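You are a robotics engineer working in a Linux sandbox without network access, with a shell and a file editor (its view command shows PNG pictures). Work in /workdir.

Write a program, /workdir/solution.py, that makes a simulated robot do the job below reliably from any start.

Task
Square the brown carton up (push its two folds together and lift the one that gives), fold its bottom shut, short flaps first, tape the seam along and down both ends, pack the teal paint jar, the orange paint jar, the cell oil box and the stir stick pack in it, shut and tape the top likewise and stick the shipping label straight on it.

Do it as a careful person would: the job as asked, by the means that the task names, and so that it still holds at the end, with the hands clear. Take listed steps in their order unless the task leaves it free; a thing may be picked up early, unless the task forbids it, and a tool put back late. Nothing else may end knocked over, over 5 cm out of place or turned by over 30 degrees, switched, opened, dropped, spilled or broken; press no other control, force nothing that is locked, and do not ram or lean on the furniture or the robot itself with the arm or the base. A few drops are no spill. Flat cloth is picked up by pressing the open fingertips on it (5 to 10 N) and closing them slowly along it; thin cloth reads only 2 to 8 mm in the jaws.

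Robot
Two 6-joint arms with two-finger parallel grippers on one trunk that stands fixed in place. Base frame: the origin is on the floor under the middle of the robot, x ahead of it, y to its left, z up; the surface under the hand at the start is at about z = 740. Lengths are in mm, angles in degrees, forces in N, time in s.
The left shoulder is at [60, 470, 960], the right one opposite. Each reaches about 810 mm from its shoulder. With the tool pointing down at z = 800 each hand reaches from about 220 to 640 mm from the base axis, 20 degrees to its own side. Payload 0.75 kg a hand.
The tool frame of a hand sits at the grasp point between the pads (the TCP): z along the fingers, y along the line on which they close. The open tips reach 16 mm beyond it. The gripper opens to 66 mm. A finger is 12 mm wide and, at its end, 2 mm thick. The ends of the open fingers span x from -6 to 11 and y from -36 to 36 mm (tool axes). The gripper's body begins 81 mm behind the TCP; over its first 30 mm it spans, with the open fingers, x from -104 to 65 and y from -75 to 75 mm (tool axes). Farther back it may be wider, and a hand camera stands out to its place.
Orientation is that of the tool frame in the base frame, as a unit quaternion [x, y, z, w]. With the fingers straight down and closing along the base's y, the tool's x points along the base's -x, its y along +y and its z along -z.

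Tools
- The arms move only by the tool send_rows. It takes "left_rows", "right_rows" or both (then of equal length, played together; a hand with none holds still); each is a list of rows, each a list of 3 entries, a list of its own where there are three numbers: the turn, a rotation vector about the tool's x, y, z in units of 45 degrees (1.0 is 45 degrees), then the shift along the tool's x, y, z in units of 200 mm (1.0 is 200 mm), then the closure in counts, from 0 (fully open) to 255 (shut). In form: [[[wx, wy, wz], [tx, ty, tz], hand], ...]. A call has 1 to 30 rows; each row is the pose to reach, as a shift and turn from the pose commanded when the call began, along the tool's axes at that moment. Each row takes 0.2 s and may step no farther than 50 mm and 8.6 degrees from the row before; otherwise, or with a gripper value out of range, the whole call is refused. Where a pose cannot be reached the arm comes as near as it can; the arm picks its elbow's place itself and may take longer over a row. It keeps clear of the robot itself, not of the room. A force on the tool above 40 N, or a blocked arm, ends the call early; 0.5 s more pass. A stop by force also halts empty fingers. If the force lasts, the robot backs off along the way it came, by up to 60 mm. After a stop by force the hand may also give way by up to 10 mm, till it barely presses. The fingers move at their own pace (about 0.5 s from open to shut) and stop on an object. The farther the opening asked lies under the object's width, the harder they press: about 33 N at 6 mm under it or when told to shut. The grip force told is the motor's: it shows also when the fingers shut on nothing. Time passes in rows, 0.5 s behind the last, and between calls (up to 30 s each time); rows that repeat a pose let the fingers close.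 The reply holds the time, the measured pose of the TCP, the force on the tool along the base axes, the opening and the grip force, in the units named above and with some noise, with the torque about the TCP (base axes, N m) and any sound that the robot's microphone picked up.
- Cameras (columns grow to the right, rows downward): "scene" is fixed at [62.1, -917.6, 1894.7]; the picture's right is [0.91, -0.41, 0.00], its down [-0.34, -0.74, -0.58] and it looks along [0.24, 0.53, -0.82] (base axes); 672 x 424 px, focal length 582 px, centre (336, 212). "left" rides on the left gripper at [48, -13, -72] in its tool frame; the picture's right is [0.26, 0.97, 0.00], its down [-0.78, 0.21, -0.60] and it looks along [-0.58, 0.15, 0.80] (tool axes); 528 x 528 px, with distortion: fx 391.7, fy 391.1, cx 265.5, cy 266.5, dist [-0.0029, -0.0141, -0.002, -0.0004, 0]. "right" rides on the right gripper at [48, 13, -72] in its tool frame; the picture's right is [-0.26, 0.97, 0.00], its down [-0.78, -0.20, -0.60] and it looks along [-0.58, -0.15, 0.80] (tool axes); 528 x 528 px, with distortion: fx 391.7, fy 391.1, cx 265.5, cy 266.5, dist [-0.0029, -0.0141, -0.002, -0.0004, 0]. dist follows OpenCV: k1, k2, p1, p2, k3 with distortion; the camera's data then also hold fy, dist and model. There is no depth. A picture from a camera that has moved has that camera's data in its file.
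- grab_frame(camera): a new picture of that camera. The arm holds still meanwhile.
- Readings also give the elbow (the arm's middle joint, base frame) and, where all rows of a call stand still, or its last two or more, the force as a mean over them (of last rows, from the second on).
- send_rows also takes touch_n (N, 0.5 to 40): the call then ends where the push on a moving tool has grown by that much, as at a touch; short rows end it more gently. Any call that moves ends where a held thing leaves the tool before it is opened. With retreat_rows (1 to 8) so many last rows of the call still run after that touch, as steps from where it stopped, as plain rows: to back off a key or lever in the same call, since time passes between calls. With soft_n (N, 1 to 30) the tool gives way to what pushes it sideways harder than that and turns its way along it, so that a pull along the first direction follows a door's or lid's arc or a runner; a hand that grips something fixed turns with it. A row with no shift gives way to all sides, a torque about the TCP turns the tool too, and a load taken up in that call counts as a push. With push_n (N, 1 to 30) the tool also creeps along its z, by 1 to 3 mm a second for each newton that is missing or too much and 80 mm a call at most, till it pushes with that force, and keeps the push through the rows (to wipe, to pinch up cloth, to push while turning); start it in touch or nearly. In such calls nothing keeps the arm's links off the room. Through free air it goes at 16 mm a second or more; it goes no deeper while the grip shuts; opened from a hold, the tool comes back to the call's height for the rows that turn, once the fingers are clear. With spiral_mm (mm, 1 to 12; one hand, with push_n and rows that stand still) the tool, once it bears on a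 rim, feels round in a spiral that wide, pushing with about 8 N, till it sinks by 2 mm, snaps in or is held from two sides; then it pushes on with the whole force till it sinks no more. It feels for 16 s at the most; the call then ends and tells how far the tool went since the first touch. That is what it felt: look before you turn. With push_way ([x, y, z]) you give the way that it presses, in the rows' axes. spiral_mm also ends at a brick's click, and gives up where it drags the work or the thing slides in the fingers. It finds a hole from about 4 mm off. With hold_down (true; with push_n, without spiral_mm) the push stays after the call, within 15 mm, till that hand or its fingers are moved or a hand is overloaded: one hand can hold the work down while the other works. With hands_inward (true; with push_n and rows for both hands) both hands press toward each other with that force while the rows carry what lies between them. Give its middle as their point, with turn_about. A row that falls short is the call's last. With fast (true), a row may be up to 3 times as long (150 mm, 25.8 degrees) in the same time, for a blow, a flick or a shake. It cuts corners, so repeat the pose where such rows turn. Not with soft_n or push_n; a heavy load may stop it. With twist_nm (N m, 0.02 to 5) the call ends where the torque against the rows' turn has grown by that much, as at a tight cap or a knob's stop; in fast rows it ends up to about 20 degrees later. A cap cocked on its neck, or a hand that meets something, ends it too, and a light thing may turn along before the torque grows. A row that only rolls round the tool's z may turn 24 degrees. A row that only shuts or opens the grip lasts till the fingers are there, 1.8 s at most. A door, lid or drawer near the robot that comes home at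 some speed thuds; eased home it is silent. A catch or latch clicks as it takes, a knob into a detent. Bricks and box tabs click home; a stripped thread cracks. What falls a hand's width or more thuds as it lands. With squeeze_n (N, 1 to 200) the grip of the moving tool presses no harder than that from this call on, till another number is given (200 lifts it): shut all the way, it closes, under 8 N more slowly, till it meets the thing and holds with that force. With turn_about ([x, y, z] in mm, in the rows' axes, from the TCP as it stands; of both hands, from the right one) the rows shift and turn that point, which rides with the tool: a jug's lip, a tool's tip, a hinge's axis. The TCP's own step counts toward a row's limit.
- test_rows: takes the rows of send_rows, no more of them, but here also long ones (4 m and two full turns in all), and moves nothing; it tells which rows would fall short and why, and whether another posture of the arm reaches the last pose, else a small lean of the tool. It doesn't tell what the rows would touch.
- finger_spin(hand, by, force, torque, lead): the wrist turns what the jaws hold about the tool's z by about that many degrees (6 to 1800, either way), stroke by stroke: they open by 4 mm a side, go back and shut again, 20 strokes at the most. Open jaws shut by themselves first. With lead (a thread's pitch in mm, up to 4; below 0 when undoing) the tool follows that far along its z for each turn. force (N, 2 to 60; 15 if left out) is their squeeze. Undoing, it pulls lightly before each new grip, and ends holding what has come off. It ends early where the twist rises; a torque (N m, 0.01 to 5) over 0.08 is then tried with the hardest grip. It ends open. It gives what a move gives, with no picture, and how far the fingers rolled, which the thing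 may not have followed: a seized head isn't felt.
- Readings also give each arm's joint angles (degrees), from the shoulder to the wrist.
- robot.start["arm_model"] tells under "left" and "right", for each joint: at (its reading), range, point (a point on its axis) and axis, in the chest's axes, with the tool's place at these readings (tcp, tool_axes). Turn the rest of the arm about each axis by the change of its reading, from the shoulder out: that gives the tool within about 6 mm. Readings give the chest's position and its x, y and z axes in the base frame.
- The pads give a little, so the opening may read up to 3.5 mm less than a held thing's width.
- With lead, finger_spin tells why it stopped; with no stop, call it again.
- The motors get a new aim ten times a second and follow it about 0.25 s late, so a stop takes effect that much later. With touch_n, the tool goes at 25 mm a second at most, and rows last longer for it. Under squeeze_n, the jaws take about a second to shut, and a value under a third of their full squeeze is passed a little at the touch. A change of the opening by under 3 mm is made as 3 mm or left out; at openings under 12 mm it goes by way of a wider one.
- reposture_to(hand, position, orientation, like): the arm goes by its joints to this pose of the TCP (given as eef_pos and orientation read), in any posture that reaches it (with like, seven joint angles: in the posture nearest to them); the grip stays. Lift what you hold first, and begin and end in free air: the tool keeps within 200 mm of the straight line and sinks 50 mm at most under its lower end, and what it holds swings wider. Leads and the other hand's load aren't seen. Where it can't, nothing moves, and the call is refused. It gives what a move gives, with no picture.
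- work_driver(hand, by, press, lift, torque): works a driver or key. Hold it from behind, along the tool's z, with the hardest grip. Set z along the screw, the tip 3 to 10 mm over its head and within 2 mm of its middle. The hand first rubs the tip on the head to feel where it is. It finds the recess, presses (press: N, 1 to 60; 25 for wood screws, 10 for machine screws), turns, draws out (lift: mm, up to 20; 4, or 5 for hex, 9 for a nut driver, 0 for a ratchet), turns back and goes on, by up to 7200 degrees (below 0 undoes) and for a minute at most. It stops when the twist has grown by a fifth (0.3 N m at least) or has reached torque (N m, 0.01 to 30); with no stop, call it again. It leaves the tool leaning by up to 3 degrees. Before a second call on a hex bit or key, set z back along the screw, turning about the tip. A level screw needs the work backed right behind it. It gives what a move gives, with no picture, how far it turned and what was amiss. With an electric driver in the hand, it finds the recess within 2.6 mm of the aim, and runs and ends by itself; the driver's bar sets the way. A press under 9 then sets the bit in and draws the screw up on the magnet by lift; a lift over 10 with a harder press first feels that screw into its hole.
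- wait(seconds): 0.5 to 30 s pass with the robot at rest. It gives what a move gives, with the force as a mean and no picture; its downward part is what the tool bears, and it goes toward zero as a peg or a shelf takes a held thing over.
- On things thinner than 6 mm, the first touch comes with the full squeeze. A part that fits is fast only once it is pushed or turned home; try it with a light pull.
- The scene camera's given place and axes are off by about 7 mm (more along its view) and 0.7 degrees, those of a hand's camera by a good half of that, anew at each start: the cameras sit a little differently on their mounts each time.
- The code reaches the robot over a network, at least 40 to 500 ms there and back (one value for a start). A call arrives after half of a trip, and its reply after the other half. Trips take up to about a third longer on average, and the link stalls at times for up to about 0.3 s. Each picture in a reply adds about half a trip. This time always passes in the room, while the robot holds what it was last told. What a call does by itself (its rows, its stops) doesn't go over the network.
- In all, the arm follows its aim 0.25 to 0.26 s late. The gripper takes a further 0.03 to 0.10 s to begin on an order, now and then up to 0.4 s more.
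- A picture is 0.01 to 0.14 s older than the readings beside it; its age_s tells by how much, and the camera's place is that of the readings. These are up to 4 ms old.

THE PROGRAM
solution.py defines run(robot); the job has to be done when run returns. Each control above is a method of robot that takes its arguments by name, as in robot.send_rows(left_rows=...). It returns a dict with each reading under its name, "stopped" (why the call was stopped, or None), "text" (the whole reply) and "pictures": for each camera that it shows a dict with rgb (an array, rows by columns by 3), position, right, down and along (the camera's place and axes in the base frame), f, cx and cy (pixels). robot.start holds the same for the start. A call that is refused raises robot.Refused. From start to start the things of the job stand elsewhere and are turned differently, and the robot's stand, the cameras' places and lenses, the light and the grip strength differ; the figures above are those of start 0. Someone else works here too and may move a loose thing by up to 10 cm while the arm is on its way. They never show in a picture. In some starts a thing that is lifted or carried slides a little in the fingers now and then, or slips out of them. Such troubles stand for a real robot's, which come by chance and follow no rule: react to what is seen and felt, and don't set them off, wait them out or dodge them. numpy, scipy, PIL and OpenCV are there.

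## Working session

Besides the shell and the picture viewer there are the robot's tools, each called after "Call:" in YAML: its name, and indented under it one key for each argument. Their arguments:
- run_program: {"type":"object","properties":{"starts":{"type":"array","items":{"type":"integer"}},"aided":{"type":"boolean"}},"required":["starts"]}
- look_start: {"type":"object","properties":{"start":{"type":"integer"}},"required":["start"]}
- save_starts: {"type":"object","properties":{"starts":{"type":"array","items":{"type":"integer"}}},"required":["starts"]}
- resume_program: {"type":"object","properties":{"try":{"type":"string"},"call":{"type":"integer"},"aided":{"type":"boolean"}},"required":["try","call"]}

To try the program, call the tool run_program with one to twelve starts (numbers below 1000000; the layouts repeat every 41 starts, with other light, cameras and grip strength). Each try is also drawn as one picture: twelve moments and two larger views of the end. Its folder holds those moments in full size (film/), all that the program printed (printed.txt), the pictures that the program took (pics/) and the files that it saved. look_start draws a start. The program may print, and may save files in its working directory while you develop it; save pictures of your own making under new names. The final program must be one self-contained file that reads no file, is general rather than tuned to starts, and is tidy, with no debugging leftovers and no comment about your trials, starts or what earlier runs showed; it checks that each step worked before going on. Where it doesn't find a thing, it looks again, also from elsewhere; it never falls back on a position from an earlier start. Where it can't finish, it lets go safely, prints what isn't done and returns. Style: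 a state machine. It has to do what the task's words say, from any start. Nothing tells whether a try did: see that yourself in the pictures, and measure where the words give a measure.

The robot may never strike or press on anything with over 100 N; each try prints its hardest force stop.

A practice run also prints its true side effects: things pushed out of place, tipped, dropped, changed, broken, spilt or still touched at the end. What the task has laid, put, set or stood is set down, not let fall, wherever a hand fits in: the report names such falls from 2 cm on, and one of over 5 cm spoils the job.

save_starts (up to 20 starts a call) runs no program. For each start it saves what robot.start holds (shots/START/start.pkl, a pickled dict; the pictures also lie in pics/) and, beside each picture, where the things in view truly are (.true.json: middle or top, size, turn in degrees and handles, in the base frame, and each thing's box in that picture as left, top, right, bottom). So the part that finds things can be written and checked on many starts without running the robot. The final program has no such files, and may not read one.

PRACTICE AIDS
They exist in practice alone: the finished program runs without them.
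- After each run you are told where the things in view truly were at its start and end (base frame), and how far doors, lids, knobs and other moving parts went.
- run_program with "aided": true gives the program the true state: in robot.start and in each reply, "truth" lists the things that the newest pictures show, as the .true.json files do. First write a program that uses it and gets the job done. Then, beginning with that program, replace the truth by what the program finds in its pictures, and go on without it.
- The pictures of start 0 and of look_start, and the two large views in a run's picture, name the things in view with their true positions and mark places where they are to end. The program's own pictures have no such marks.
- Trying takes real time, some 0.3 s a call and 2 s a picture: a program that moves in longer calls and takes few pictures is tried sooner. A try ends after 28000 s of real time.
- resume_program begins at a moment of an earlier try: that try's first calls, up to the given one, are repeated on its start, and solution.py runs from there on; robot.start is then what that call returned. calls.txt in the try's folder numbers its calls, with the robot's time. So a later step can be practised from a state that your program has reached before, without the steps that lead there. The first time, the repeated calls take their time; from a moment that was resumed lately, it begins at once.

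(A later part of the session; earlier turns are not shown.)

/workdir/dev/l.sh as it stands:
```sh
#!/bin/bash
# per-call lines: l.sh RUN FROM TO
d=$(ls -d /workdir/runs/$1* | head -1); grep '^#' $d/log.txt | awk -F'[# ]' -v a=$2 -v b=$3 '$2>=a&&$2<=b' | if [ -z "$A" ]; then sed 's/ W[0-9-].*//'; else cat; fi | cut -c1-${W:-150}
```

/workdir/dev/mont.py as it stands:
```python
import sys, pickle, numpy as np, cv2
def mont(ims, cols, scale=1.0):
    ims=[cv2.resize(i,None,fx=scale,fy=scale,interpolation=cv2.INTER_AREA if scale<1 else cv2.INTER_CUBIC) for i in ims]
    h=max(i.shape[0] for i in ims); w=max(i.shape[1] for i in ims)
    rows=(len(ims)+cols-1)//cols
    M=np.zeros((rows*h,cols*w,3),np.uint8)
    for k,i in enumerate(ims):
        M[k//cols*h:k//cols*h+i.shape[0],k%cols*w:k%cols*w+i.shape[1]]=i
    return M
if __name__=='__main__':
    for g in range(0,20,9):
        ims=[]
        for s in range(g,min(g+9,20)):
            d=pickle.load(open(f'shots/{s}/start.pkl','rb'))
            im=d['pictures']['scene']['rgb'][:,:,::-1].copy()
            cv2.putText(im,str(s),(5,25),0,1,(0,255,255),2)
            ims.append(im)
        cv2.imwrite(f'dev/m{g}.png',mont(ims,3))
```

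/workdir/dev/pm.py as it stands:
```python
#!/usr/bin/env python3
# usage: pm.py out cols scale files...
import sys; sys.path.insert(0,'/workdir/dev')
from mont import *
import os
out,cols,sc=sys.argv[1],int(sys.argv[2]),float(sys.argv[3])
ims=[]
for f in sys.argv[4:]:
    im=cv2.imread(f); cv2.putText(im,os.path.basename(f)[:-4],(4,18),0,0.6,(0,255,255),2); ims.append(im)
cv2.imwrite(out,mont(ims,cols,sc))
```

```bash
cd /workdir && cat src/70_erect.py src/72_flaps.py src/74_tape.py
```

```text
# ---------------------------------------------------------------- erecting

def stand_for(job, top):
    """Where the carton stands to be packed and have its short flaps folded."""
    return Box(job.spot[0] - 10, STAND_Y, 95, top)


def spot_for(job):
    """Where the carton stands to be shut, taped and labelled."""
    return Box(*job.spot[:2], SEAM, job.box.top)


def approach(fold, outward, axes):
    return [tips_at(fold + 10 * outward + up * UP, axes) for up in (100, 0)]


def blocking_ways(left, values):
    """The left hand's options to hold against the flat carton's left fold."""
    flat = frame(values)
    fold, (along, deep, _) = flat.at((-FLAT_HALF[0], 0, 2.5)), flat.R.T
    radial = azimuth(fold - left.shoulder)
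    return [approach(fold, -along, axes)
            + [tips_at(fold + 70 * along + 150 * UP, turn(-28 * deep) @ axes)]
            for share in (0, .25)
            for axes in [aim(values[2] + share * (radial - values[2]), 64, -90)]]


def open_carton(job):
    """Push the two folds together and lift the right one, which gives."""
    rig, left, right = job.rig, job.left, job.right
    values = job.seen[FLAT.name]
    flat, yaw = frame(values), values[2]
    u, deep, _ = flat.R.T
    giving = flat.at((FLAT_HALF[0], 0, 8.5))
    left.grip = right.grip = SHUT
    blocking = job.enter(left, *blocking_ways(left, values))
    pushing = job.enter(right, *[
        approach(giving, u, axes) + [tips_at(giving - 150 * u + 140 * UP, axes)]
        for roll in (0, 180) for dip in (88, 78)
        for axes in [turn(24 * deep) @ aim(yaw + 90, dip, roll)]])
    job.confirm(FLAT, left, right, None)

    def press(pose, force, **options):
        rig.move(left.target, pose, push={left: force * u, right: -force * u},
                 **options)
        return norm(left.tips - right.tips)

    def gives(left_up, right_up):
        """The tips must bear at the height of the creases to get a lever."""
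        ready = blocking[1].raised(left_up), pushing[1].raised(right_up)
        rig.move(*ready, mm=25)
        rig.settle(left, right, within=1, tries=2)
        touching = ready[1].shifted(-13 * u)
        rig.move(ready[0].shifted(13 * u), touching, mm=6, relax=False)
        span = press(touching, 9)
        for force, lift in ((14, 10), (18, 22), (22, 36), (25, 48), (27, 62)):
            if press(touching.raised(lift), force) < span - 5.5:
                return force * (right.tips[2] > TABLE + 25)
        press(touching, 9)
        return 0

    force = gives(0, 0) or gives(1.5, -2) or gives(-1.5, 1.5) or gives(0, -5)
    require(force, "the fold did not give")
    touching = pushing[1]
    hinge = left.tips + (LONG + 2) * u + UP
    holding = left.target
    below = 2

    def corners(angle, tilt):
        """Both tips at the folds, the tube opened and rolled by two angles."""
        low = hinge + (LONG + 2) * (sin(tilt) * UP - cos(tilt) * u) - UP
        high = (hinge + (SHORT * cos(angle - tilt) + 3) * u
                + (SHORT * sin(angle - tilt) - below) * UP)
        return (tips_at(low, turn(-.6 * tilt * deep) @ holding.R),
                tips_at(high, touching.R))

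    for angle, share in ((32, .45), (46, .3), (60, .25), (72, .25)):
        press(corners(angle, 0)[1], share * force, mm=12)
        out, up = (right.tips - hinge) @ np.c_[u, UP]
        if angle > 40:
            below = 2 + np.clip(np.sqrt(SHORT ** 2 - (out - 3) ** 2) - up, 0, 20)
    for angle, tilt, force in ((80, 7, 7), (92, 18, 7), (106, 29, 7),
                               (120, 38, 7), (134, 47, 8),
                               (115, 33, 5), (95, 15, 2), (80, 2, 0)):
        rig.move(*corners(angle, tilt), mm=12,
                 push={left: force * u, right: -force * u})
    back = right.target.shifted(65 * u)
    rig.move(holding.backed(15), back, mm=15)
    rig.move(blocking[0], back.raised(50))
    job.heaps = [(flat.at((-60, 0, SHORT)), 170)]
    skew = job.locate(LYING, (*values, 78), left, right, distance=480)[3]
    require(skew > 55, "the carton has sunk flat again")


def stand_carton(job):
    """Take the lying tube by its upper near flap and hang it bottom up."""
    rig, left, right = job.rig, job.left, job.right
    values = job.find_again(LYING, right, distance=480)
    flat, (yaw, skew) = frame(values), values[2:]
    deep = flat.R[:, 1]
    job.park(left)
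    edge = flat.at((SHORT * (cos(skew) - .5), -FLAT_HALF[1], SHORT * sin(skew) + 5))
    stand = stand_for(job, ON_FLAPS)
    hang = stand.at(0, 84, 113)

    def way(roll):
        axes = aim(yaw + 90, 32, roll)
        bite = Pose(edge + 30 * deep + 8 * UP, axes)
        return [Pose(edge - 20 * deep + 150 * UP, axes),
                Pose(edge - 20 * deep + 35 * UP, axes), bite,
                bite.raised(125), Pose(hang + vec(-100, 0, 20), aim(5, 45, roll)),
                Pose(hang + vec(-50, 0, 25), aim(5, 70, roll)),
                Pose(hang, aim(5, 96, roll))]

    right.grip = OPEN
    poses = job.enter(right, way(-90), way(90))
    job.confirm(LYING, right, None)
    rig.go(right, poses[1:3], mm=12)
    right.grip = SHUT
    rig.go(right, poses[2].raised(25), mm=8)
    check_grip(right, "carton", CARD)
    rig.go(right, poses[3], mm=15)
    check_grip(right, "carton", CARD)
    rig.go(right, poses[4:], mm=15, deg=4)
    set_down(job, stand)


def set_down(job, box):
    """Stand the carton that hangs from its far flap on a place."""
    rig, right = job.rig, job.right
    axes = min((box.aim(-90, 90, roll) for roll in (-90, 90)),
               key=lambda axes: norm(rotvec(axes.T @ right.target.R)))
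    down = tips_at(box.at(0, 77, FLAP - 29), axes)
    rig.go(right, [down.raised(15), down], mm=15)
    rig.grip(right, closure(30))
    rig.go(right, down.raised(60))
    job.stands(box)


def push_left_short(job):
    """Fold the left short flap while the right hand holds the far flap. The
    open jaws, close to the side that is held, keep the tube square."""
    rig, left, box = job.rig, job.left, job.box

    def way(roll):
        def stroke(angles, radius, n):
            return [tips_at(box.on_short(LEFT, angle, radius, n),
                            box.aim(180, 32 + angle / 11, roll))
                    for angle in angles]

        return (stroke([-55], 85, 40)
                + stroke((-20, -4, 10, 23, 36, 49, 60), 58, 40)
                + stroke([5], 58, 40)
                + stroke((5, 35, 55, 75, 93, 110, 70), 43, 0)
                + [stroke([70], 43, 0)[0].backed(80)])

    left.grip = closure(36)
    poses = job.enter(left, way(180), way(0))
    rig.reach(left, poses[1])
    rig.track(left=poses[2:8], limit=22)
    rig.go(left, poses[8:10], mm=20)
    rig.track(left=poses[10:-2], limit=22)
    rig.go(left, poses[-2:], mm=20)


def hand_over(job):
    """The left hand takes the near flap; the right one lets its flap go."""
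    rig, left, right, box = job.rig, job.left, job.right, job.box
    vice = job.enter(left, *[
        [pose.backed(70), pose] for roll in (180, 0)
        for pose in [tips_at(box.at(77, -77, 42), box.aim(180, 27, roll))]])
    rig.settle(left)
    rig.go(left, vice[1], mm=14)
    rig.grip(left, SHUT)
    check_grip(left, "flap", CARD)
    rig.grip(right, closure(30))
    rig.go(right, Pose(right.target.p + 72 * UP - 8 * box.across,
                       turn(8 * box.along) @ right.target.R))


def inside(box, end, inset, h, n=14, lean=0):
    """The pose with the fingertips so far from an end wall, between the long
    flaps, and leaning toward that wall."""
    return tips_at(box.at(end * (LONG / 2 - inset), n, h),
                   turn(lean * end * box.across) @ box.aim(-90, 80))


def push_right_short(job):
    rig, left, right, box = job.rig, job.left, job.right, job.box

    def stroke(angles, n):
        return [tips_at(box.on_short(RIGHT, angle, 58, n), box.aim(-90, 80))
                for angle in angles]

    right.grip = SHUT
    job.enter(right, [inside(box, RIGHT, -35, 100, -50),
                      inside(box, RIGHT, -30, 50, -50),
                      inside(box, LEFT, 12, -45, lean=14)])
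    rig.reach(right, inside(box, RIGHT, -28, 52, -50))
    rig.track([left.target], stroke((-5, 15, 33, 50, 60), -50))
    rig.go(right, stroke([5], -50) + stroke([5], 14), mm=20)
    rig.track([left.target], stroke((35, 55, 75), 14))


def crease(job, end):
    """Press a short flap deep into the carton, so that it stays flat."""
    rig, left, right, box = job.rig, job.left, job.right, job.box
    rig.go(right, inside(box, end, 36, 0), mm=15)
    rig.track([left.target], [inside(box, end, inset, h, lean=14) for inset, h in (
        (34, -17), (28, -29), (20, -37), (13, -41), (8, -42), (5, -42), (5, -42))],
        limit=25)
    inset = LONG / 2 - end * (right.tips - box.centre) @ box.along
    rig.go(right, [inside(box, end, 36, -25), inside(box, end, 55, 55)], mm=20)
    require(inset < 17, "a short flap does not go in far enough")


def fold_shorts(job):
    """Fold both short flaps while a long flap is held, and take the carton to
    the place where it is taped."""
    rig, right = job.rig, job.right
    place_box(job, stand_for(job, job.box.top), 40, 14)
    take_flap(job, FAR)
    push_left_short(job)
    hand_over(job)
    job.flaps = max(job.flaps, (0, 0, 55, 0))
    job.find_box(right)
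    push_right_short(job)
    job.flaps = SHORTS_DOWN
    crease(job, RIGHT)
    rig.go(right, inside(job.box, LEFT, 36, 55))
    crease(job, LEFT)
    rig.go(right, inside(job.box, RIGHT, 80, 100))
    take_flap(job, NEAR, check=False)
    leave_vice(job)
    carry(job, spot_for(job))


def take_flap(job, side, check=True):
    rig, right, box = job.rig, job.right, job.box
    right.grip = closure(40)
    pinch = job.enter(right, *[
        [tips_at(box.at(0, 77 * side, FLAP + up), box.aim(-90, 90, roll))
         for up in (20, -50)] for roll in (90, -90)])
    rig.settle(right)
    if check:
        job.confirm_box(job.left)
    rig.go(right, pinch[1], mm=15)
    rig.grip(right, SHUT)
    check_grip(right, "flap", CARD)


def leave_vice(job):
    rig, left = job.rig, job.left
    rig.grip(left, closure(30))
    rig.go(left, [left.target.backed(55), left.target.backed(75).raised(50)])
    job.park(left)


def carry(job, box):
    """Move the carton to a place by the flap in the right hand, and let go."""
    rig, right, old = job.rig, job.right, job.box
    lift = 22 if box.top == ON_FLAPS else 0
    start = right.target.raised(lift)
    way = [start.turned(rot_z(share * (box.seam - old.seam)), old.centre)
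           .shifted(share * (box.centre - old.centre))
           for share in np.linspace(0, 1, 5)]
    rig.go(right, way, mm=14, deg=5)
    rig.reach(right, way[-1].raised(-.85 * lift), mm=12)
    rig.grip(right, closure(30))
    rig.go(right, right.target.raised(75))
    job.stands(box)


def place_box(job, place, mm, deg):
    """See that the carton stands at a place. Returns its flaps' angles."""
    for _ in range(4):
        flaps, box = job.find_box(), job.box
        if norm(box.centre - place.centre) < mm and abs(box.seam - place.seam) < deg:
            return flaps
        if flaps[0] < 20:
            take_flap(job, NEAR)
            carry(job, place)
        else:
            slide_box(job, place)
    raise Trouble("the carton cannot be brought to its place")


def fold_longs(job):
    """Fold the far long flap against the right hand, then the near one while
    the left hand bears down on the far one."""
    place_box(job, spot_for(job), 25, 8)
    rig, left, right, box = job.rig, job.left, job.right, job.box

    def stroke(side, axes):
        poses = [tips_at(box.on_long(side, angle, radius, 10), axes)
                 for angle, radius in ((-28, 56), (42, 63), (58, 55), (88, 50))]
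        return [poses[0].backed(70), *poses, poses[-1].backed(100)]

    def fold(arm, side, poses):
        """Push level until the crease has yielded, and only then down."""
        rig.go(arm, poses[2], mm=10, push={arm: -4.5 * side * box.across})
        rig.settle(arm, within=8, tries=5, gain=.5)
        require(arm.lag < 12, "a long flap does not give")
        rig.go(arm, poses[3:-1], mm=7, push={arm: -10 * UP})

    left.grip = right.grip = SHUT
    near = job.enter(right, *[stroke(NEAR, box.aim(az, 50, roll))
                              for az in (-60, -90) for roll in (0, 180)])
    far = job.enter(left, *[stroke(FAR, box.aim(az, 49, roll))
                            for az in (115, 135, 150) for roll in (-90, 90)])
    job.confirm_box(left, right)
    rig.move(far[1], near[1], mm=20)
    rig.go(right, tips_at(box.on_long(NEAR, 8, 36, 10), near[0].R), mm=10)
    rig.settle(left, right)
    fold(left, FAR, far)
    rig.move(far[-2], push={left: -20 * UP - 4 * box.across})
    rig.go(right, near[1], mm=10)
    fold(right, NEAR, near)
    rig.move(far[-2], push={left: -10 * UP})
    rig.move(far[-1], near[-1], mm=15)
    job.flaps = SPRUNG
    require(min(job.find_box()) > 35, "a long flap has not stayed down")


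# ---------------------------------------------------------------- taping

ROLLER = vec(236, -35, 0)       # in the gun's axes, from its handle's middle
HANDLE = 24
BITE = vec(40, 0, -4)
GRIP = Pose(vec(39, 0, -6), aim(0, 37, 180))    # once the gun has drooped
GUN_OUTLINE = [(x, y, z) for z in (-29, 29) for x, y in (
    (248, -35), (236, -47), (189, 25), (173, 64), (134, 80), (95, 64))]

# The roller's way: s, h, the handle's slope, how far the gun yields in the
# grip, the lean of the surface's normal toward the left end, and the force.
NEAR_END = ((-120, -66, 93, 1, -90, 1), (-119, -62, 93, 6.5, -90, 6),
            (-119, -44, 93, 6.5, -90, 6), (-119, -26, 93, 6.5, -90, 6),
            (-119, -10, 93, 6.5, -90, 6), (-121, -8, 92, 1, -90, 0),
            (-120, 8, 87, 1, -90, 0), (-110, 16, 80, 1, 0, 0),
            (-100, 11, 74, 1, 0, 6), (-82, 10, 70, 1, 0, 9),
            (-55, 10, 66, 2, 0, 9))
ALONG = ((-25, 10, 66, 2, 0, 9), (10, 10, 65, 2, 0, 9), (45, 10, 63, 2, 0, 9),
         (75, 10, 60, 2, 0, 8), (101, 10, 57, 2, 0, 7))
FAR_END = ((104, 13, 55, 0, 0, 0), (121, 10, 51, 0, 0, 0),
           (124, -12, 45, 0, 0, 0), (119, -14, 42, -2, 90, 1),
           (119, -14, 41, -5.5, 90, 6), (119, -30, 41, -5.5, 90, 6),
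           (119, -48, 41, -5.5, 90, 6), (119, -70, 41, -5.5, 90, 6))
CUT = ((119, -70, 52, -5.5, 90, 5), (122, -70, 60, -5.5, 90, 5),
       (125, -70, 68, -5.5, 90, 5))
AWAY = ((148, -60, 64), (142, 45, 72), (-60, 70, 68))


def take_gun(job):
    """Lift the gun in a light grip, so that it droops until its handle bears
    against the palm, and only then hold it fast."""
    rig, right = job.rig, job.right
    gun = frame(job.find_again(GUN, right, distance=360), HANDLE_HEIGHT)
    right.grip = OPEN
    poses = job.enter(right, *[
        [bite.raised(110), bite.raised(22), bite]
        for off in (0, 5, -5, 10, -10)
        for bite in [gun.then(Pose(BITE, aim(off, 55, 180)))]], enough=5)
    job.confirm(GUN, right)
    above = right.goal
    rig.reach(right, poses[1], mm=20)
    rig.track(right=[poses[2].raised(8), poses[2]])
    job.grasp(right, above, squeeze_n=16)
    right.carry(4.3, GRIP.local(vec(115, 10, 0)), GRIP.local(vec(*GUN_OUTLINE)))
    right.pusher = GRIP.local(ROLLER)
    rig.go(right, poses[0], mm=12)
    rig.grip(right, SHUT, squeeze_n=200)
    check_grip(right, GUN.name, HANDLE)


def rolling(box, s, h, slope, lag=0):
    """The hand's pose that has the roller over the seam and the handle rising
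    ahead by a slope, when the gun yields in the grip by the angle lag."""
    def axes(angle):
        down = -cos(angle) * box.along - sin(angle) * UP
        return np.c_[down, np.cross(down, box.across), -box.across]

    return Pose(box.at(s, 0, h) - axes(slope) @ (ROLLER - GRIP.p),
                axes(slope + lag) @ GRIP.R)


def roll_along(job, way):
    rig, right, box = job.rig, job.right, job.box
    for s, h, slope, lag, lean, force in way:
        normal = sin(lean) * box.along + cos(lean) * UP
        rig.play(rig.plan(None, rolling(box, s, h, slope, lag), 6, 2.5),
                 push={right: -force * normal})
        rig.learn(right, .35)


def hold_seam(job):
    """Press both long flaps down with the open jaws of the left hand.

    Returns the way on which that hand can later make room for the gun.
    """
    rig, left, box = job.rig, job.left, job.box
    left.grip = OPEN
    poses = job.enter(left, *[
        [tips_at(box.at(62, n, h), box.aim(180, dip)) for n, h in (
            (0, 85), (0, 55), (0, 42), (0, 30), (0, 18), (0, 9), (0, 4),
            (0, 34), (75, 39))]
        + [tips_at(box.at(15, 54, h), box.aim(115, 49, roll)) for h in (30, -1)]
        for dip in (42, 34) for roll in (-90, 90)])
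    rig.settle(left)
    job.confirm_box(left)
    rig.track(left=poses[1:7])
    rig.move(poses[6], push={left: -20 * UP}, relax=False)
    return poses[7:]


def hold_beside(job, way):
    """Move the left hand off the seam and press on the far flap."""
    rig, left = job.rig, job.left
    rig.go(left, way[0], mm=8)
    left.grip = SHUT
    rig.reach(left, way[1:3], mm=15)
    rig.go(left, way[3], mm=8, relax=False)
    rig.move(way[3], push={left: -15 * UP}, relax=False)


def lay_tape(job):
    """Run the gun up the right end, along the seam and down the left end."""
    rig, left, right, box = job.rig, job.left, job.right, job.box
    aside = hold_seam(job)
    away = [rolling(box, *key) for key in AWAY]
    job.enter(right, [rolling(box, -165, 10, 90)] + [
        rolling(box, *key[:4]) for key in NEAR_END + ALONG + FAR_END] + away)
    rig.reach(right, [rolling(box, -150, -40, 93), rolling(box, -136, -64, 93)],
              mm=12)
    check_grip(right, GUN.name, HANDLE)
    roll_along(job, NEAR_END)
    hold_beside(job, aside)
    roll_along(job, ALONG + FAR_END)
    rig.heard.clear()
    for key in CUT:
        if "snap" not in "".join(rig.heard):
            roll_along(job, [key])
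    rig.go(right, away, mm=15)
    rig.go(left, left.target.backed(70))


def shows_tape(view, box, s, h):
    """Tape has less blue in it than the card on both sides of it."""
    red, _, blue = sample(view.rgb, view.pixels(np.array([
        [box.at(s, middle + n, h) for n in range(-9, 10, 2)]
        for middle in (0, -48, 48)]))).mean(1).T + 1
    return blue[0] / red[0] < .8 * min(blue[1:] / red[1:])


def tape(job):
    """Tape the seam along and down both ends, and see that it holds."""
    place_box(job, spot_for(job), 25, 6)
    take_gun(job)
    lay_tape(job)
    job.put_back(job.right)
    job.flaps = ALL_DOWN
    flaps, box = job.find_box(), job.box
    if min(flaps) < 75:
        job.flaps = SPRUNG
        raise Trouble("the tape does not hold the flaps down")
    for arm, end in ((job.left, LEFT), (job.right, RIGHT)):
        view = job.watch(arm, box.at(end * HALF_LONG, 0, 0), 280,
                         azimuth(-end * box.along))
        require(shows_tape(view, box, end * HALF_LONG, -25),
                "the tape does not reach down both ends")
```

```bash
cd /workdir && cat src/76_pack.py src/40_vision.py; cat dev/hook.py
```

```text
# ---------------------------------------------------------------- packing

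def turn_over(job):
    """Carry the carton to its stand between the fingertips of both hands, which
    press on its end walls, and roll it over there."""
    place_box(job, spot_for(job), 40, 10)
    rig, left, right, box = job.rig, job.left, job.right, job.box
    place = stand_for(job, ON_BOTTOM)
    depth, gap, seam = 69, 44, place.seam
    steep, flat = 64, 11        # in between, the tips' corners do not grip
    start = box.at(0, 0, -depth)
    low, high, end = (vec(*place.centre[:2], z)
                      for z in (start[2], TABLE + 155, TABLE + depth))

    def hand(arm, twist, centre, seam, dip, roll=0, out=0):
        az = seam if arm is right else seam + 180
        middle = centre - (HALF_LONG - 1 + out) * heading(az)
        level = tips_at(middle, aim(az, 0, twist + arm.side * roll))
        return level.turned(aim(az, dip) @ aim(az, 0).T,
                            middle + (gap / 2 + 1) * UP)

    def course(sense):
        return ([(start + up * UP, box.seam, steep, 0, 16) for up in (70, 0)]
                + [(start + up * UP, box.seam, steep) for up in (0, 14)]
                + [((start + low) / 2 + 14 * UP, (box.seam + seam) / 2, steep),
                   (low + 10 * UP, seam, 55), (low, seam, 45), (low, seam, flat)]
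                + [(high, seam, 0, sense * roll) for roll in (0, 60, 120, 180)]
                + [(end + up * UP, seam, flat, 180) for up in (12, -2)])

    def easiest(arm, sense):
        return max([(margin, twist) for twist in (90, -90)
                    for margin, _ in branches(arm, [
                        hand(arm, twist, *key) for key in course(sense)])],
                   default=(-1, 90))

    rated = {sense: [easiest(arm, sense) for arm in rig.arms]
             for sense in (1, -1)}
    sense = max(rated, key=lambda sense: min(rated[sense]))
    keys = course(sense)

    def both(*keys):
        return [[hand(arm, twist, *key) for key in keys]
                for arm, (_, twist) in zip(rig.arms, rated[sense])]

    def squeeze(key, force=10, mm=12):
        inward = force * heading(key[1])
        rig.move(*both(key), relax=False, push={left: -inward, right: inward},
                 mm=mm, deg=5)
        require(norm(left.pose.p - right.pose.p)
                > norm(left.target.p - right.target.p) - 13,
                "the carton slipped from between the hands")

    left.grip = right.grip = closure(gap)
    for arm, poses in zip(rig.arms, both(*keys)):
        job.enter(arm, poses)
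    job.confirm_box(left, right)
    rig.move(*both(keys[1]), mm=20)
    rig.settle(left, right)
    squeeze(keys[2], force=3, mm=5)
    for key in keys[2:]:
        squeeze(key)
    rig.move(*both((end, seam, flat, 180, 8)), mm=5)
    rig.move(*both((end + 40 * UP, seam, 20, 180, 14),
                   (end + 130 * UP, seam, 25, 180, 35)))
    job.flaps = ALL_UP
    job.stands(place)


def holding(good, foot, depth, axes):
    """The pose with the fingertips so deep below the top of a good."""
    middle = foot + (good.size[2] - depth / 2) * UP
    return tips_at(middle - depth / 2 * axes[:, 2] / axes[2, 2], axes)


def sides(good, thing):
    """The azimuths in which the fingers can point to take a good."""
    if good.round:
        return range(5, 360, 30)
    return azimuth(thing.R[:, 0]) + vec(0, 180)


def pick(job, arm, good, foot, ways):
    """Take a good that stands so high. ways(its pose) gives the options, each
    a list of poses from above the grasp on; the chosen one is returned."""
    rig, shape = job.rig, good_shape(good, foot)
    thing = frame(job.find_again(shape, arm, distance=300), foot)
    arm.grip = closure(good.size[1] + 18)
    poses, above = job.enter(arm, *ways(thing))[1:], arm.goal
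    rig.reach(arm, poses[0].raised(45), mm=20)
    seen = frame(job.confirm(shape, arm, within=8), foot)
    poses[0] = poses[0].shifted(seen.p - thing.p)
    require(rig.track(**{arm.name: [poses[0].raised(up) for up in (28, 14, 0)]},
                      limit=20), f"the fingers met the {good.name}")
    job.grasp(arm, above, squeeze_n=14)
    check_grip(arm, good.name, good.size[1])
    arm.carry(1, outline=[(x, 0, 45) for x in (-50, 50)])
    return poses


def bring(job, arm, good, way, mm=20):
    job.rig.go(arm, way, mm=mm)
    check_grip(arm, good.name, good.size[1])


def release(job, arm, good, place):
    rig = job.rig
    bring(job, arm, good, place.raised(22), mm=12)
    rig.settle(arm)
    rig.track(**{arm.name: [place.raised(10)]})
    rig.go(arm, place, mm=5, relax=False)
    arm.carry()
    del job.taken[arm]
    rig.grip(arm, closure(good.size[1] + 9), squeeze_n=200)
    rig.go(arm, place.raised(30), mm=10, relax=False)


def crowding(job, good, box):
    """How much room the hand lacks between a good and the carton."""
    return max(0, RELAY - (frame(job.seen[good.name]).p - box.centre) @ box.along)


def pass_on(job, good):
    """The left hand sets a good down beside the carton."""
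    left, box = job.left, job.box
    relay = box.at(RELAY, 0, TABLE - box.top)
    on_board = np.abs(frame(job.seen[BOARD.name]).local(
        frame(job.seen[good.name]).p)).max() < 100

    def ways(thing):
        require(crowding(job, good, box) < 20,
                f"the {good.name} is too close to the carton")
        return [[grasp.raised(90), grasp, grasp.raised(55), put.raised(63), put]
                for dip in (80, 70, 90, 60) for roll in (0, 180)
                for az in sides(good, thing)
                for grasp in [holding(good, thing.p, 20, aim(az, dip, roll))]
                for put in [holding(good, relay, 20, box.aim(-90, dip, roll))]]

    poses = pick(job, left, good, BOARD_TOP * on_board, ways)
    bring(job, left, good, poses[1], mm=12)
    bring(job, left, good, poses[2])
    release(job, left, good, poses[3])
    job.seen[good.name] = vec(*relay[:2], box.seam - 90)
    job.rig.go(left, poses[3].shifted(40 * box.along + 110 * UP))
    job.park(left)


def stow(job, good):
    """The right hand puts a good from beside the carton into it."""
    right, box = job.right, job.box
    s, n, height = good.place
    lean = turn(min(0, s / 5) * box.across)
    put = holding(good, box.at(s, n, TABLE + height - box.top), 9,
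                  lean @ box.aim(good.facing, good.dip))
    over = put.shifted((200 - height) * UP - (s * box.along + n * box.across) / 3)

    def ways(thing):
        az = min(sides(good, thing),
                 key=lambda az: abs(wrap(az - box.seam + 90)))
        grasp = holding(good, thing.p + good.ahead * heading(az), 9,
                        aim(az, good.dip))
        lifted = grasp.raised(200)
        between = Pose((lifted.p + over.p) / 2,
                       box.aim(good.facing / 2 - 45, good.dip))
        return [[lifted, grasp, lifted, between, over, put.raised(75), put]]

    poses = pick(job, right, good, 0, ways)
    bring(job, right, good, poses[0].raised(20), mm=8)
    bring(job, right, good, poses[1:4])
    bring(job, right, good, poses[4], mm=14)
    release(job, right, good, put)
    job.rig.go(right, over)


def pack(job, good):
    stand = stand_for(job, ON_BOTTOM)
    x, y, top = stand.at(-crowding(job, good, stand), 0, 0)
    place_box(job, Box(x, y, stand.seam, top), 18, 12)
    pass_on(job, good)
    stow(job, good)

# ---------------------------------------------------------------- seeing

# A colour is a hue, its tolerance, and the least saturation.
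BROWN, TAPE, RED = (33, 14, .27), (32, 12, .62), (2, 12, .4)
TEAL, ORANGE = (204, 22, .38), (22, 11, .55)
PURPLE, YELLOW = (268, 30, .2), (53, 11, .35)
WHITE = None

# parts(*values) gives the corners of convex parts, about the thing's middle on
# the table. It is found at x, y, yaw and these values, and looks the same when
# it is turned by its period.
Shape = namedtuple("Shape", "name colour period parts")
Fit = namedtuple("Fit", "quality values")


def grid(height, step):
    """Points over the part of the table that matters."""
    x, y = np.mgrid[160:780:step, -900:500:step]
    return np.stack([x, y, np.full(x.shape, TABLE + height)], -1)


def sample(image, pixels, outside=0):
    where = np.clip(pixels, -9, 9999).astype(np.float32)
    return cv2.remap(image, where.reshape(len(where), -1, 2), None,
                     cv2.INTER_LINEAR, borderValue=outside
                     ).reshape(pixels.shape[:-1] + image.shape[2:])


def table_colour(views):
    """The colour in which a camera shows the grey table."""
    places = grid(0, 12)[12:39, 15:92]
    colours = np.vstack([sample(view.rgb, view.pixels(places)).reshape(-1, 3)
                         for view in views]).astype(float)
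    colours = colours[colours.min(1) > .5 * np.percentile(colours.min(1), 97)]
    blueness = colours[:, 2] / colours[:, 0]
    return np.median(colours[blueness > np.percentile(blueness, 40)], axis=0)


@lru_cache(64)
def likeness(view, colour):
    """Where a picture has a colour, from 0 to 1, and where it is so dark that
    it may show the robot."""
    hue, saturation, value = cv2.split(cv2.cvtColor(cv2.GaussianBlur(
        (view.rgb / view.grey).astype(np.float32), (0, 0), .9),
        cv2.COLOR_RGB2HSV))
    if colour is WHITE:
        like = np.clip(1.1 * value * (1 - saturation) - .55, 0, 1)
        return (cv2.morphologyEx(like, cv2.MORPH_CLOSE, np.ones((7, 7))),
                (value < .15).astype(np.float32))
    like = (np.clip(.5 + (colour[1] - np.abs(wrap(hue - colour[0]))) / 6, 0, 1)
            * np.clip(.5 + (saturation - colour[2]) / .18, 0, 1)
            * np.clip(value * saturation / .04 - 1.5, 0, 1))
    return like, ((value < .42) & (like < .5)).astype(np.float32)


def frame(values, height=0):
    """The axes of a thing at x, y and yaw, so high above the table."""
    return Pose(vec(*values[:2], TABLE + height), rot_z(values[2]))


def placed(shape, values):
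    return list(map(frame(values).at, shape.parts(*values[3:])))


def outline(view, parts):
    """Points on the parts' common outline in a picture, each as weights of all
    their corners, and the outward normals there."""
    corners = view.pixels(np.vstack(parts))
    size = view.rgb.shape[1::-1]
    basis = np.eye(len(corners))
    weights, normals, hulls = [], [], []
    for own in np.split(np.arange(len(corners)),
                        np.cumsum([len(part) for part in parts])[:-1]):
        ring = own[cv2.convexHull(corners[own].astype(np.float32),
                                  returnPoints=False).ravel()]
        sides = corners[np.roll(ring, -1)] - corners[ring]
        lengths = norm(sides, axis=1) + 1e-9
        outward = sides[:, ::-1] * (1, -1) / lengths[:, None]
        side, share = np.divmod(np.interp(
            np.arange(2, min(lengths.sum(), 6000), 5),
            np.r_[0, lengths.cumsum()], np.arange(len(ring) + 1)), 1)
        side = side.astype(int)
        weights.append(basis[ring[side]] * (1 - share[:, None])
                       + basis[np.roll(ring, -1)[side]] * share[:, None])
        normals.append(outward[side])
        hulls.append((outward, (outward * corners[ring]).sum(1)))
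    weights, normals = np.vstack(weights), np.vstack(normals)
    beside = weights @ corners + 4 * normals
    keep = ((beside > 4) & (beside + 5 < size)).all(1) & (corners.min() > -1e4)
    for outward, offsets in hulls:
        keep &= (beside @ outward.T > offsets).any(1)
    return weights[keep], normals[keep]


def edges(view, shape, values, reach):
    """For the points of a shape's outline that are not hidden: how far out its
    colour ends within reach (NaN if not), in mm; that distance's rates of
    change with the values; and the pixels per mm."""
    parts = placed(shape, values)
    weights, normals = outline(view, parts)
    if not len(weights):
        return np.zeros((0, len(values) + 2))
    points = weights @ np.vstack(parts)
    pixels = view.pixels(points)
    zoom = view.lens[0, 0] / view.pose.local(points)[:, 2]
    rates = np.transpose([
        ((view.pixels(weights @ np.vstack(placed(shape, values + step)))
          - pixels) * normals).sum(1) / zoom / .1
        for step in .1 * np.eye(len(values))])
    far = int(min(reach * zoom.max(), 90)) + 2
    like, dark = (sample(image, pixels[:, None] + normals[:, None]
                         * np.arange(-far - 4, far + 5)[:, None], outside)
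                  for image, outside in zip(likeness(view, shape.colour), (0, 1)))
    fall = (like[:, 2:-6] - like[:, 6:-2]) * (dark[:, 8:] < .5)
    offsets = np.arange(-far, far + 1) / zoom[:, None]
    rated = fall * (fall > .3) * (1 - (offsets / (reach + 2 / zoom[:, None])) ** 2)
    near = np.abs(np.arange(2 * far + 1) - rated.argmax(1)[:, None]) <= 3
    mass = np.maximum(fall, 0) ** 2 * near + 1e-12
    found = np.where(rated.max(1) > 0, (mass * offsets).sum(1) / mass.sum(1),
                     np.nan)
    return np.c_[found, rates, zoom][dark[:, [far, far + 8]].max(1) < .5]


def fit(shape, guess, views, reach=30, doubt=2.5):
    """Fit a shape's outline to pictures. The quality is the share of the
    outline that then lies on an edge; 0 if its place stays in more doubt."""
    values = np.array(guess, float)
    prior = vec(60, 60, 25, *[5] * (len(values) - 3)) ** -2
    for span in np.geomspace(reach, 3, 7):
        table = np.vstack([edges(view, shape, values, span) for view in views])
        seen = table[~np.isnan(table[:, 0])]
        found, rates, zoom = seen[:, 0], seen[:, 1:-1], seen[:, -1]
        step = np.zeros(len(values))
        for scale in (span, span / 2, span / 3):
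            weight = .3 / (1 + zoom ** -2) / (
                1 + ((found - rates @ step) / scale) ** 2) ** 2
            normal = rates.T * weight @ rates + np.diag(prior)
            step = np.linalg.solve(normal, rates.T * weight @ found
                                   - prior * (values - guess))
        values += step
    sure = np.linalg.inv(normal).diagonal()[:2].max() < doubt ** 2
    return Fit(sure * np.sum(np.abs(found - rates @ step) < 2 + 1 / zoom)
               / (len(table) + 8), values)


def from_above(views, colour, places):
    """How much the pictures agree that places have a colour."""
    total, count = np.zeros((2,) + places.shape[:-1], np.float32)
    for view in views:
        like, dark = likeness(view, colour)
        pixels = view.pixels(places)
        total += sample(like, pixels)
        count += 1 - sample(dark, pixels, 1)
    return total / np.maximum(count, 1)


def search(shape, views, *values, near=None, step=4):
    """The best fit of a shape anywhere, or near a place."""
    height = np.vstack(shape.parts(*values))[:, 2].max()
    places = grid(height, step)
    plan = from_above(views, shape.colour, places)
    half = int(norm(np.vstack(shape.parts(*values))[:, :2], axis=1).max()
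               / step) + 5
    yaws, scores = np.arange(0, shape.period, 8), []
    for yaw in yaws:
        mask = np.zeros((2 * half + 1,) * 2, np.float32)
        for part in placed(shape, (0, 0, yaw, *values)):
            cv2.fillConvexPoly(mask, cv2.convexHull(
                np.rint(part[:, 1::-1] / step + half).astype(np.int32)), 1)
        rim = cv2.dilate(mask, np.ones((9, 9))) - mask
        scores.append(cv2.filter2D(plan, -1, mask / mask.sum() - rim / rim.sum(),
                                   borderType=cv2.BORDER_CONSTANT))
    best = np.max(scores, 0)
    if near is not None:
        best *= norm(places[..., :2] - near[:2], axis=-1) < 150
    fits = []
    for _ in range(3):
        cell = np.unravel_index(best.argmax(), best.shape)
        guess = *places[cell][:2], yaws[np.argmax(scores, 0)[cell]], *values
        if best[cell] > .15:
            found = fit(shape, guess, views, max(20, height / 5))
            fits.append((found.quality + best[cell], found))
        best[norm(places - places[cell], axis=-1) < 40] = 0
    return max(fits, key=lambda entry: entry[0], default=(0, Fit(0, None)))[1]



def table_edge(views):
    """The x at which the table begins: it is brighter than the floor."""
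    places = grid(0, 3)[12:62, 100:350]
    light = np.max([sample((view.rgb / view.grey).max(2), view.pixels(places))
                    for view in views], 0)
    rise = np.median(light[3:] - light[:-3], axis=1)
    return places[rise.argmax() + 2, 0, 0]


def slits(views, flat, along):
    """How dark a line across the flat carton's flaps is, so far along it."""
    s, w = np.meshgrid(along + np.arange(-8, 9), np.r_[-120:-60:4, 60:120:4])
    points = frame(flat, 10).at(np.stack([s, w, 0 * s], -1))
    light = np.array([sample(view.rgb[:, :, 0], view.pixels(points))
                      for view in views], float)
    beside = light[:, :, [0, -1]].min(2)
    return np.mean((beside > 60) * (beside - light.min(2)) / (beside + 1), 1).max()

"dev only: logging, truth, resume"
import sys,glob,json,pickle,os; sys.path.insert(0,'/workdir/dev')
from core import *
import core
class D: yaw=0; n=0; T={}; verbose=True; log={}; job=None; moved=()
def P(*a):
    with open('log.txt','a') as f: print(*a,file=f)
def I(v): return '['+' '.join('%d'%round(x) for x in v)+']'
def key(r): return (r.get('t'),tuple(r['left_eef_pos']),tuple(r['right_eef_pos']))
def truth(r):
    for t in r.get('truth') or []:
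        if not t.get('fixed'):
            t['fixed']=1
            for k in('centre','top'):
                if k in t: t[k]=list(rot_z(D.yaw)@t[k])
            if 'yaw' in t: t['yaw']+=D.yaw
        t['n']=D.n; D.T[t['name'].replace('brown carton ','')]=t
def angles(full=False):
    T={n:t for n,t in D.T.items() if t['n']==D.n}
    g=lambda n:('%d'%T[n]['now'] if n in T else '-')
    w=[T[n]['now'] if n!='back wall' else 180-T[n]['now'] for n in ('left wall','right wall','back wall') if n in T]
    o='W'+('%d'%w[0] if w else '-')
    for e in ('bottom','top')[:1+(full or getattr(D,'top',False))]:
        s=','.join(g(f'{a} {e} flap') for a in ('left','right','front','back'))
        if s.strip('0,-'): o+=' '+e[0].upper()+':'+s
    if 'inside' in T and (full or getattr(D,'inside',False)): o+=' in'+I(T['inside']['top']+[T['inside']['yaw']])
    return o
class Proxy:
    def __init__(s,robot): s._r=robot; s.start=robot.start; s.Refused=robot.Refused
    def __getattr__(s,name):
        f=getattr(s._r,name)
        def call(**kw):
            r=f(**kw)
            if name=='test_rows': return r
            D.n+=1; truth(r)
            if name=='grab_frame':
                c=kw['camera']; pic=r['pictures'][c]; D.last=f'L{D.n:03d}_{c}'
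            if r.get('heard'): P('    heard',D.n,r['heard'])
            if 'out of reach' in r.get('text',''): P('    SHORT',D.n,[l[:200] for l in r['text'].split('\n') if 'out of reach' in l])
            if r.get('stopped'): P('    STOPPED',D.n,r['stopped'][:100])
            return r
        return call
Rig.__getstate__=lambda s:{k:v for k,v in s.__dict__.items() if k not in('robot','reply')}
def save(rig):
    D.log[key(rig.reply)]=pickle.dumps((D.job,D.n,D.T,{k:v for k,v in rig.reply.items() if k!='pictures'}))
    with open('states.bin','ab') as f: pickle.dump((D.n,key(rig.reply),D.log[key(rig.reply)]),f)
def load(f):
    out=[]
    with open(f,'rb') as fh:
        while True:
            try: out.append(pickle.load(fh))
            except Exception: return out
def wrapm(name,after):
    f=getattr(Rig,name)
    def g(s,*a,**k):
        try: r=f(s,*a,**k); return r
        finally: after(s,a,locals().get('r'))
    setattr(Rig,name,g)
def dry(): return getattr(D,"dry",False)
def after_play(s,a,r):
    save(s); D.played=D.n
    if D.verbose: P(f'#{D.n}',' '.join(f"{m.name[0]} {I(m.tips)} e{I(m.tips-m.target.at((0,0,16)))} F{I(m.force)} g{m.gap:.0f}" for m in a[0]),angles())
def after_look(s,a,v):
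    if v is None: return
    cv2.imwrite(D.last+'.png',v.rgb[:,:,::-1]); d=dict(v.__dict__); d.pop('rgb'); d['arm']=v.arm and v.arm.name; d['truth']=[t for t in D.T.values() if t['n']==D.n]; d['arms']=[(m.q,m.gap) for m in s.arms]; d['state']=getattr(D.job,'state',None)
    pickle.dump(d,open(D.last+'.pkl','wb'))
wrapm('play',after_play); wrapm('wait',lambda s,a,r:save(s)); wrapm('look',after_look)
class Holder: pass
def begin(robot,make=None):
    "the job object: new, or restored from the moment that is resumed"
    px=Proxy(robot); r=robot.start
    if r['t']>0:
        best=(1e9,None,None); k0=key(r)
        for f in sorted(glob.glob('/workdir/runs/*/states.bin'),reverse=True)[:80]:
            for n,k,v in load(f):
                d=abs(k[0]-k0[0])*2+np.abs(vec(*k[1],*k[2])-vec(*k0[1],*k0[2])).sum()
                if d<best[0]-1e-6 or (f==best[1] and abs(d-best[0])<1e-6): best=(d,f,v)
            if best[0]<1e-6: break
        D.job,D.n,D.T,_=pickle.loads(best[2])
        px.start=dict(r,pictures=pickle.load(open('/workdir/shots/0/start.pkl','rb'))['pictures'])
        if not isinstance(D.job,Job):
            old=D.job.rig; D.job=Job(px); D.job.rig=old; D.job.left,D.job.right=old.arms
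        for k,v in Job(px).__dict__.items(): D.job.__dict__.setdefault(k,v)
        for a in D.job.rig.arms:
            for k,v in Arm(a.name).__dict__.items(): a.__dict__.setdefault(k,v)
        D.job.rig.robot=px; D.job.rig.take(r); P('resumed from',best[1],D.n,'dist %.1f'%best[0])
    elif make: D.job=make(px)
    else: D.job=Job(px)
    truth(r); return D.job
def view(f):
    "a saved look"
    f=f[:-4] if f[-4]=='.' else f; v=View.__new__(View); v.__dict__.update(pickle.load(open(f+'.pkl','rb'))); v.rgb=np.ascontiguousarray(cv2.imread(f+'.png')[:,:,::-1]); v.file=f
    if hasattr(v,'dist'): v.rgb=cv2.undistort(v.rgb,v.lens,v.dist)
    v.arm=v.arm and Arm(v.arm); return v
core.P=P
def _print(*a):
    import traceback; e=sys.exc_info()[2]
    P('! TROUBLE',D.n,*a,[f.filename.split('/')[-1][:2]+':%d'%f.lineno for f in traceback.extract_tb(e) if 'src' in f.filename][1:5] if e else '')
core.print=_print
def tlook(job):
    v=D.verbose; job.rig.look(); return D.T
def wall_angle():
    c=[(t['n'],t['now'] if n!='back wall' else 180-t['now']) for n,t in D.T.items() if n in('left wall','right wall','back wall')]
    return max(c)[1]
def parts(): P('    ',{k.replace(' wall',''):I(v['centre']) for k,v in D.T.items() if 'wall' in k and v['n']>=D.n-1})
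def flaps(e='bottom'): return [D.T[f'{a} {e} flap']['now'] for a in ('left','right','front','back')]
def gunlog():
    j=D.job; t=D.T.get('red tape gun'); R=j.right
    if not t or t['n']!=D.n or not R.held: return ''
    hd=rot_z(D.yaw)@vec(*t['handles'][0]); d=unit(vec(*t['centre'])-hd); G0=R.pose.R@GRIP.R.T
    gz=unit(G0[:,2]-d*(d@G0[:,2])); G=np.c_[d,np.cross(gz,d),gz]@rot_z(-10.2); r=hd+G@ROLLER; b=j.box; A=np.c_[b.along,b.across,UP]
    return ' roller'+I((r-b.centre)@A)+' e%.0f'%np.degrees(np.arctan2(-G[2,0],-G[:,0]@b.along))+' turn%s'%rotvec(G0.T@G)[1:].round(1)+' bite'+I((R.pose.p-hd)@G)+' F'+I(R.force@A)+' g%.1f'%R.gap
def after_play2(s,a,r):
    if getattr(D,'gun',0): P(f'#{D.n}',gunlog(),' '.join(f"{m.name[0]} e{I((m.tips-m.target.at((0,0,16)))@np.c_[D.job.box.along,D.job.box.across,UP])}" for m in a[0]),angles())
wrapm('play',after_play2)
def why(arm,poses):
    m=Arm.margin; Arm.margin=lambda s,q:0
    qs=[(arm.postures(p) or [np.zeros(6)])[0] for p in poses]; Arm.margin=m
    for k in range(6): P('!',arm.name[0],'q%d'%(k+1),I(np.array(qs)[:,k]))
core.why=why
def goodslog():
    b=D.job.box; P('   ',[(g.name[:4],I((vec(*t['centre'])-b.centre)@np.c_[b.along,b.across]),t['foot_top_z'][0],t['tilt'],round(t['yaw'])) for g in GOODS for t in [D.T[g.name]] if t['n']>D.n-3 and t['centre'][1]<30],angles())

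def true_values(shape,v):
    n=shape.name; T=D.T
    try:
        if n in('flat carton','opened carton'):
            t=T['inside']; return [*(vec(*t['top'])+rot_z(t['yaw'])@vec(75,44.5,0))[:2],t['yaw'],wall_angle()][:len(v)]
        if n=='carton':
            t=T['inside']; assert t['n']>D.n-6; W=wall_angle(); u=heading(t['yaw']); bot=D.job.box.top>TABLE+150; nn=np.cross(UP,u)*(1 if bot else -1)
            c=vec(*t['top'])+75*cos(W)*u+75*(sin(W)-1)*nn
            return [*c[:2],t['yaw']]
        t=T[{'label':'shipping label','tape gun':'red tape gun'}.get(n,n)]
        return [*(t['handles'][0] if 'gun' in n else t['centre'])[:2],t['yaw']+90*('oil' in n or 'label' in n)]
    except Exception: return None
def versus(shape,v):
    t=true_values(shape,v)
    if t is None: return ''
    d=vec(*v[:len(t)])-t; d[2]=wrap(d[2],90 if shape is BOARD else shape.period); d[:2]-=getattr(D.job,'dshift',0); return 'd'+I(d)
fit0=core.fit
def fit1(*a,**k): r=fit0(*a,**k); D.q.append(r.quality); return r
core.fit=fit1; D.q=[]
def wrapj(name):
    f=getattr(Job,name)
    def g(j,shape,*a,**k):
        D.q=[]; r=None
        try: r=f(j,shape,*a,**k); return r
        finally: P(f'  {name[:3]} #{D.n}',shape.name[:6],'q'+','.join('%d'%(100*q) for q in D.q),*(() if r is None else (I(r),versus(shape,r),angles(True).split(' in')[0] if shape.name=='carton' and name=='locate' else '')))
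    setattr(Job,name,g)
wrapj('locate'); wrapj('confirm')
adj0=core.adjust
def adj1(v):
    r=adj0(v); lv=np.arange(-8,7.1,.25); z=r[3][:,2]-TABLE
    P('  cal agree %.2f sd %.2f'%(r[2],r[1][[0,3,4,12,15,16]].max()),'table %.1f'%lv[np.exp(-((z[:,None]-lv)/1.5)**2).sum(0).argmax()]); return r
core.adjust=adj1
def steps(job,first,last=None):
    s=first; tr=Counter()
    while s:
        job.state=s; save(job.rig); P(f'== {s} @{getattr(D,"played",D.n)}'); nxt=step(job,s,tr)
        if s=='survey' and D.T:
            sh=[FLAT,BOARD,LABEL]+[good_shape(g,8) for g in GOODS]; job.dshift=np.mean([job.seen[x.name][:2]-true_values(x,[0]*3)[:2] for x in sh],0); P('  shift',I(job.dshift),'spot',I(job.spot))
        if s.startswith(('pack','fold top s')) and D.T and not dry(): job.rig.look(job.right); goodslog()
        if s==last or tr[s]>=getattr(D,'tries',9): break
        s=nxt
    if not s: let_go(job)
    job.rig.wait(); P('END',D.n)
Good.__new__.__defaults__=(0,)
def looks(run,n,k=3,back=5):
    import re
    return [view(f) for f in [f for f in sorted(glob.glob(f'/workdir/runs/{run}*/L*.png')) if n-back<=int(re.search(r'L(\d+)',f)[1])<=n][-k:]]
def overlay(V,shape,val,out='/workdir/dev/a.png',scale=1):
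    ims=[]
    for v in V:
        im=v.rgb[:,:,::-1].copy(); parts=placed(shape,val); w,_=outline(v,parts)
        for p in v.pixels(w@np.vstack(parts)): cv2.circle(im,tuple(np.rint(p*8).astype(int)),6,(0,255,0),-1,shift=3)
        ims.append(cv2.resize(im,None,fx=scale*528/im.shape[0],fy=scale*528/im.shape[0],interpolation=cv2.INTER_AREA))
    cv2.imwrite(out,np.hstack(ims))

ra0=core.roll_along
def ra1(job,way):
    ra0(job,way)
    if len(way)>1: P('   gun',D.n,gunlog(),angles())
core.roll_along=ra1
```

```bash
cd /workdir && dev/l.sh 116_start46 714 750 | cut -c1-170; ls runs/116_start46/ | tail -20; sed -n 712,720p runs/116_start46/calls.txt | cut -c1-100; cat dev/s.sh dev/d.sh
```

```text
#715 l [188 4 1003] e[1 0 1] F[-3 9 -4] g66
#717 r [501 -241 1001] e[-1 1 2] F[-8 -4 -3] g66
#719 l [247 34 1109] e[0 0 -2] F[-4 7 -7] g66
#721 r [219 -221 1109] e[0 -2 -1] F[4 6 6] g66
#724 l [465 9 971] e[0 -1 5] F[-5 5 0] g66
#727 l [491 -84 884] e[3 0 10] F[2 0 8] g24
#730 l [499 -97 893] e[0 0 0] F[0 -1 -2] g24
#731 l [499 -97 893] e[0 1 0] F[0 0 0] g36
#732 r [219 -221 1109] e[0 0 0] F[1 3 3] g66
#733 r [374 -469 1112] e[0 1 -1] F[6 0 5] g66
#734 l [459 -78 903] e[0 0 -1] F[6 -11 -6] g36
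#735 l [459 -78 953] e[0 0 -1] F[0 -2 -5] g36
#736 l [374 470 1113] e[-1 0 -1] F[6 1 3] g36
#737 l [227 74 1077] e[1 0 0] F[-2 6 -2] g66
#739 r [221 -220 1108] e[2 -1 -2] F[-2 -3 -5] g66
#742 l [448 27 942] e[-1 -1 1] F[-5 7 -1] g66
#745 l [490 -85 884] e[2 0 10] F[-5 11 9] g24
#748 l [498 -97 893] e[0 0 0] F[1 -2 0] g24
#749 l [499 -97 893] e[1 1 1] F[3 -6 -2] g36
#750 r [221 -220 1108] e[0 0 0] F[1 1 2] g66
L726_scene.pkl
L726_scene.png
L738_left.pkl
L738_left.png
L740_right.pkl
L740_right.png
L741_scene.pkl
L741_scene.png
L743_left.pkl
L743_left.png
L744_scene.pkl
L744_scene.png
calls.txt
film
film.png
log.txt
pics
printed.txt
solution.py
states.bin
712 1446.2 s grab_frame
713 1449.0 s send_rows
714 1449.2 s grab_frame
715 1454.3 s send_rows
716 1454.6 s grab_frame
717 1457.3 s send_rows
718 1457.5 s grab_frame
719 1462.6 s send_rows
720 1462.9 s grab_frame
#!/bin/bash
# brief log of the runs given (default: last batch)
cd /workdir/runs; R=${1:-$(ls | tail -1 | cut -d_ -f1)}
for d in $(ls -d ${R}* ); do echo "## $d"; grep -v '^#' $d/log.txt | grep -v "heard.*rip" | grep -E "${G:-.}" | tail -${N:-200} | cut -c1-${W:-170}; done
#!/bin/bash
cd /workdir; python3 dev/dry.py "$@" 2>&1 | tail -${N:-8} | cut -c1-250
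```

```bash
cd /workdir && python3 dev/pm.py dev/a.png 2 1 runs/116_start46/L725_left.png runs/116_start46/L726_scene.png; ls runs/116_start46/film; grep -n "STOPPED" runs/116_start46/log.txt | cut -c1-250
```

```text
00_830s.png
01_882s.png
02_932s.png
03_1026s.png
04_1030s.png
05_1116s.png
06_1230s.png
07_1294s.png
08_1305s.png
09_1446s.png
10_1467s.png
11_1533s.png
325:    STOPPED 728 stopped in row 6 (left hand): the force on the tool passed its limit at 40 N (the readings are from 
341:    STOPPED 746 stopped in row 6 (left hand): the force on the tool passed its limit at 40 N (the readings are from 
```

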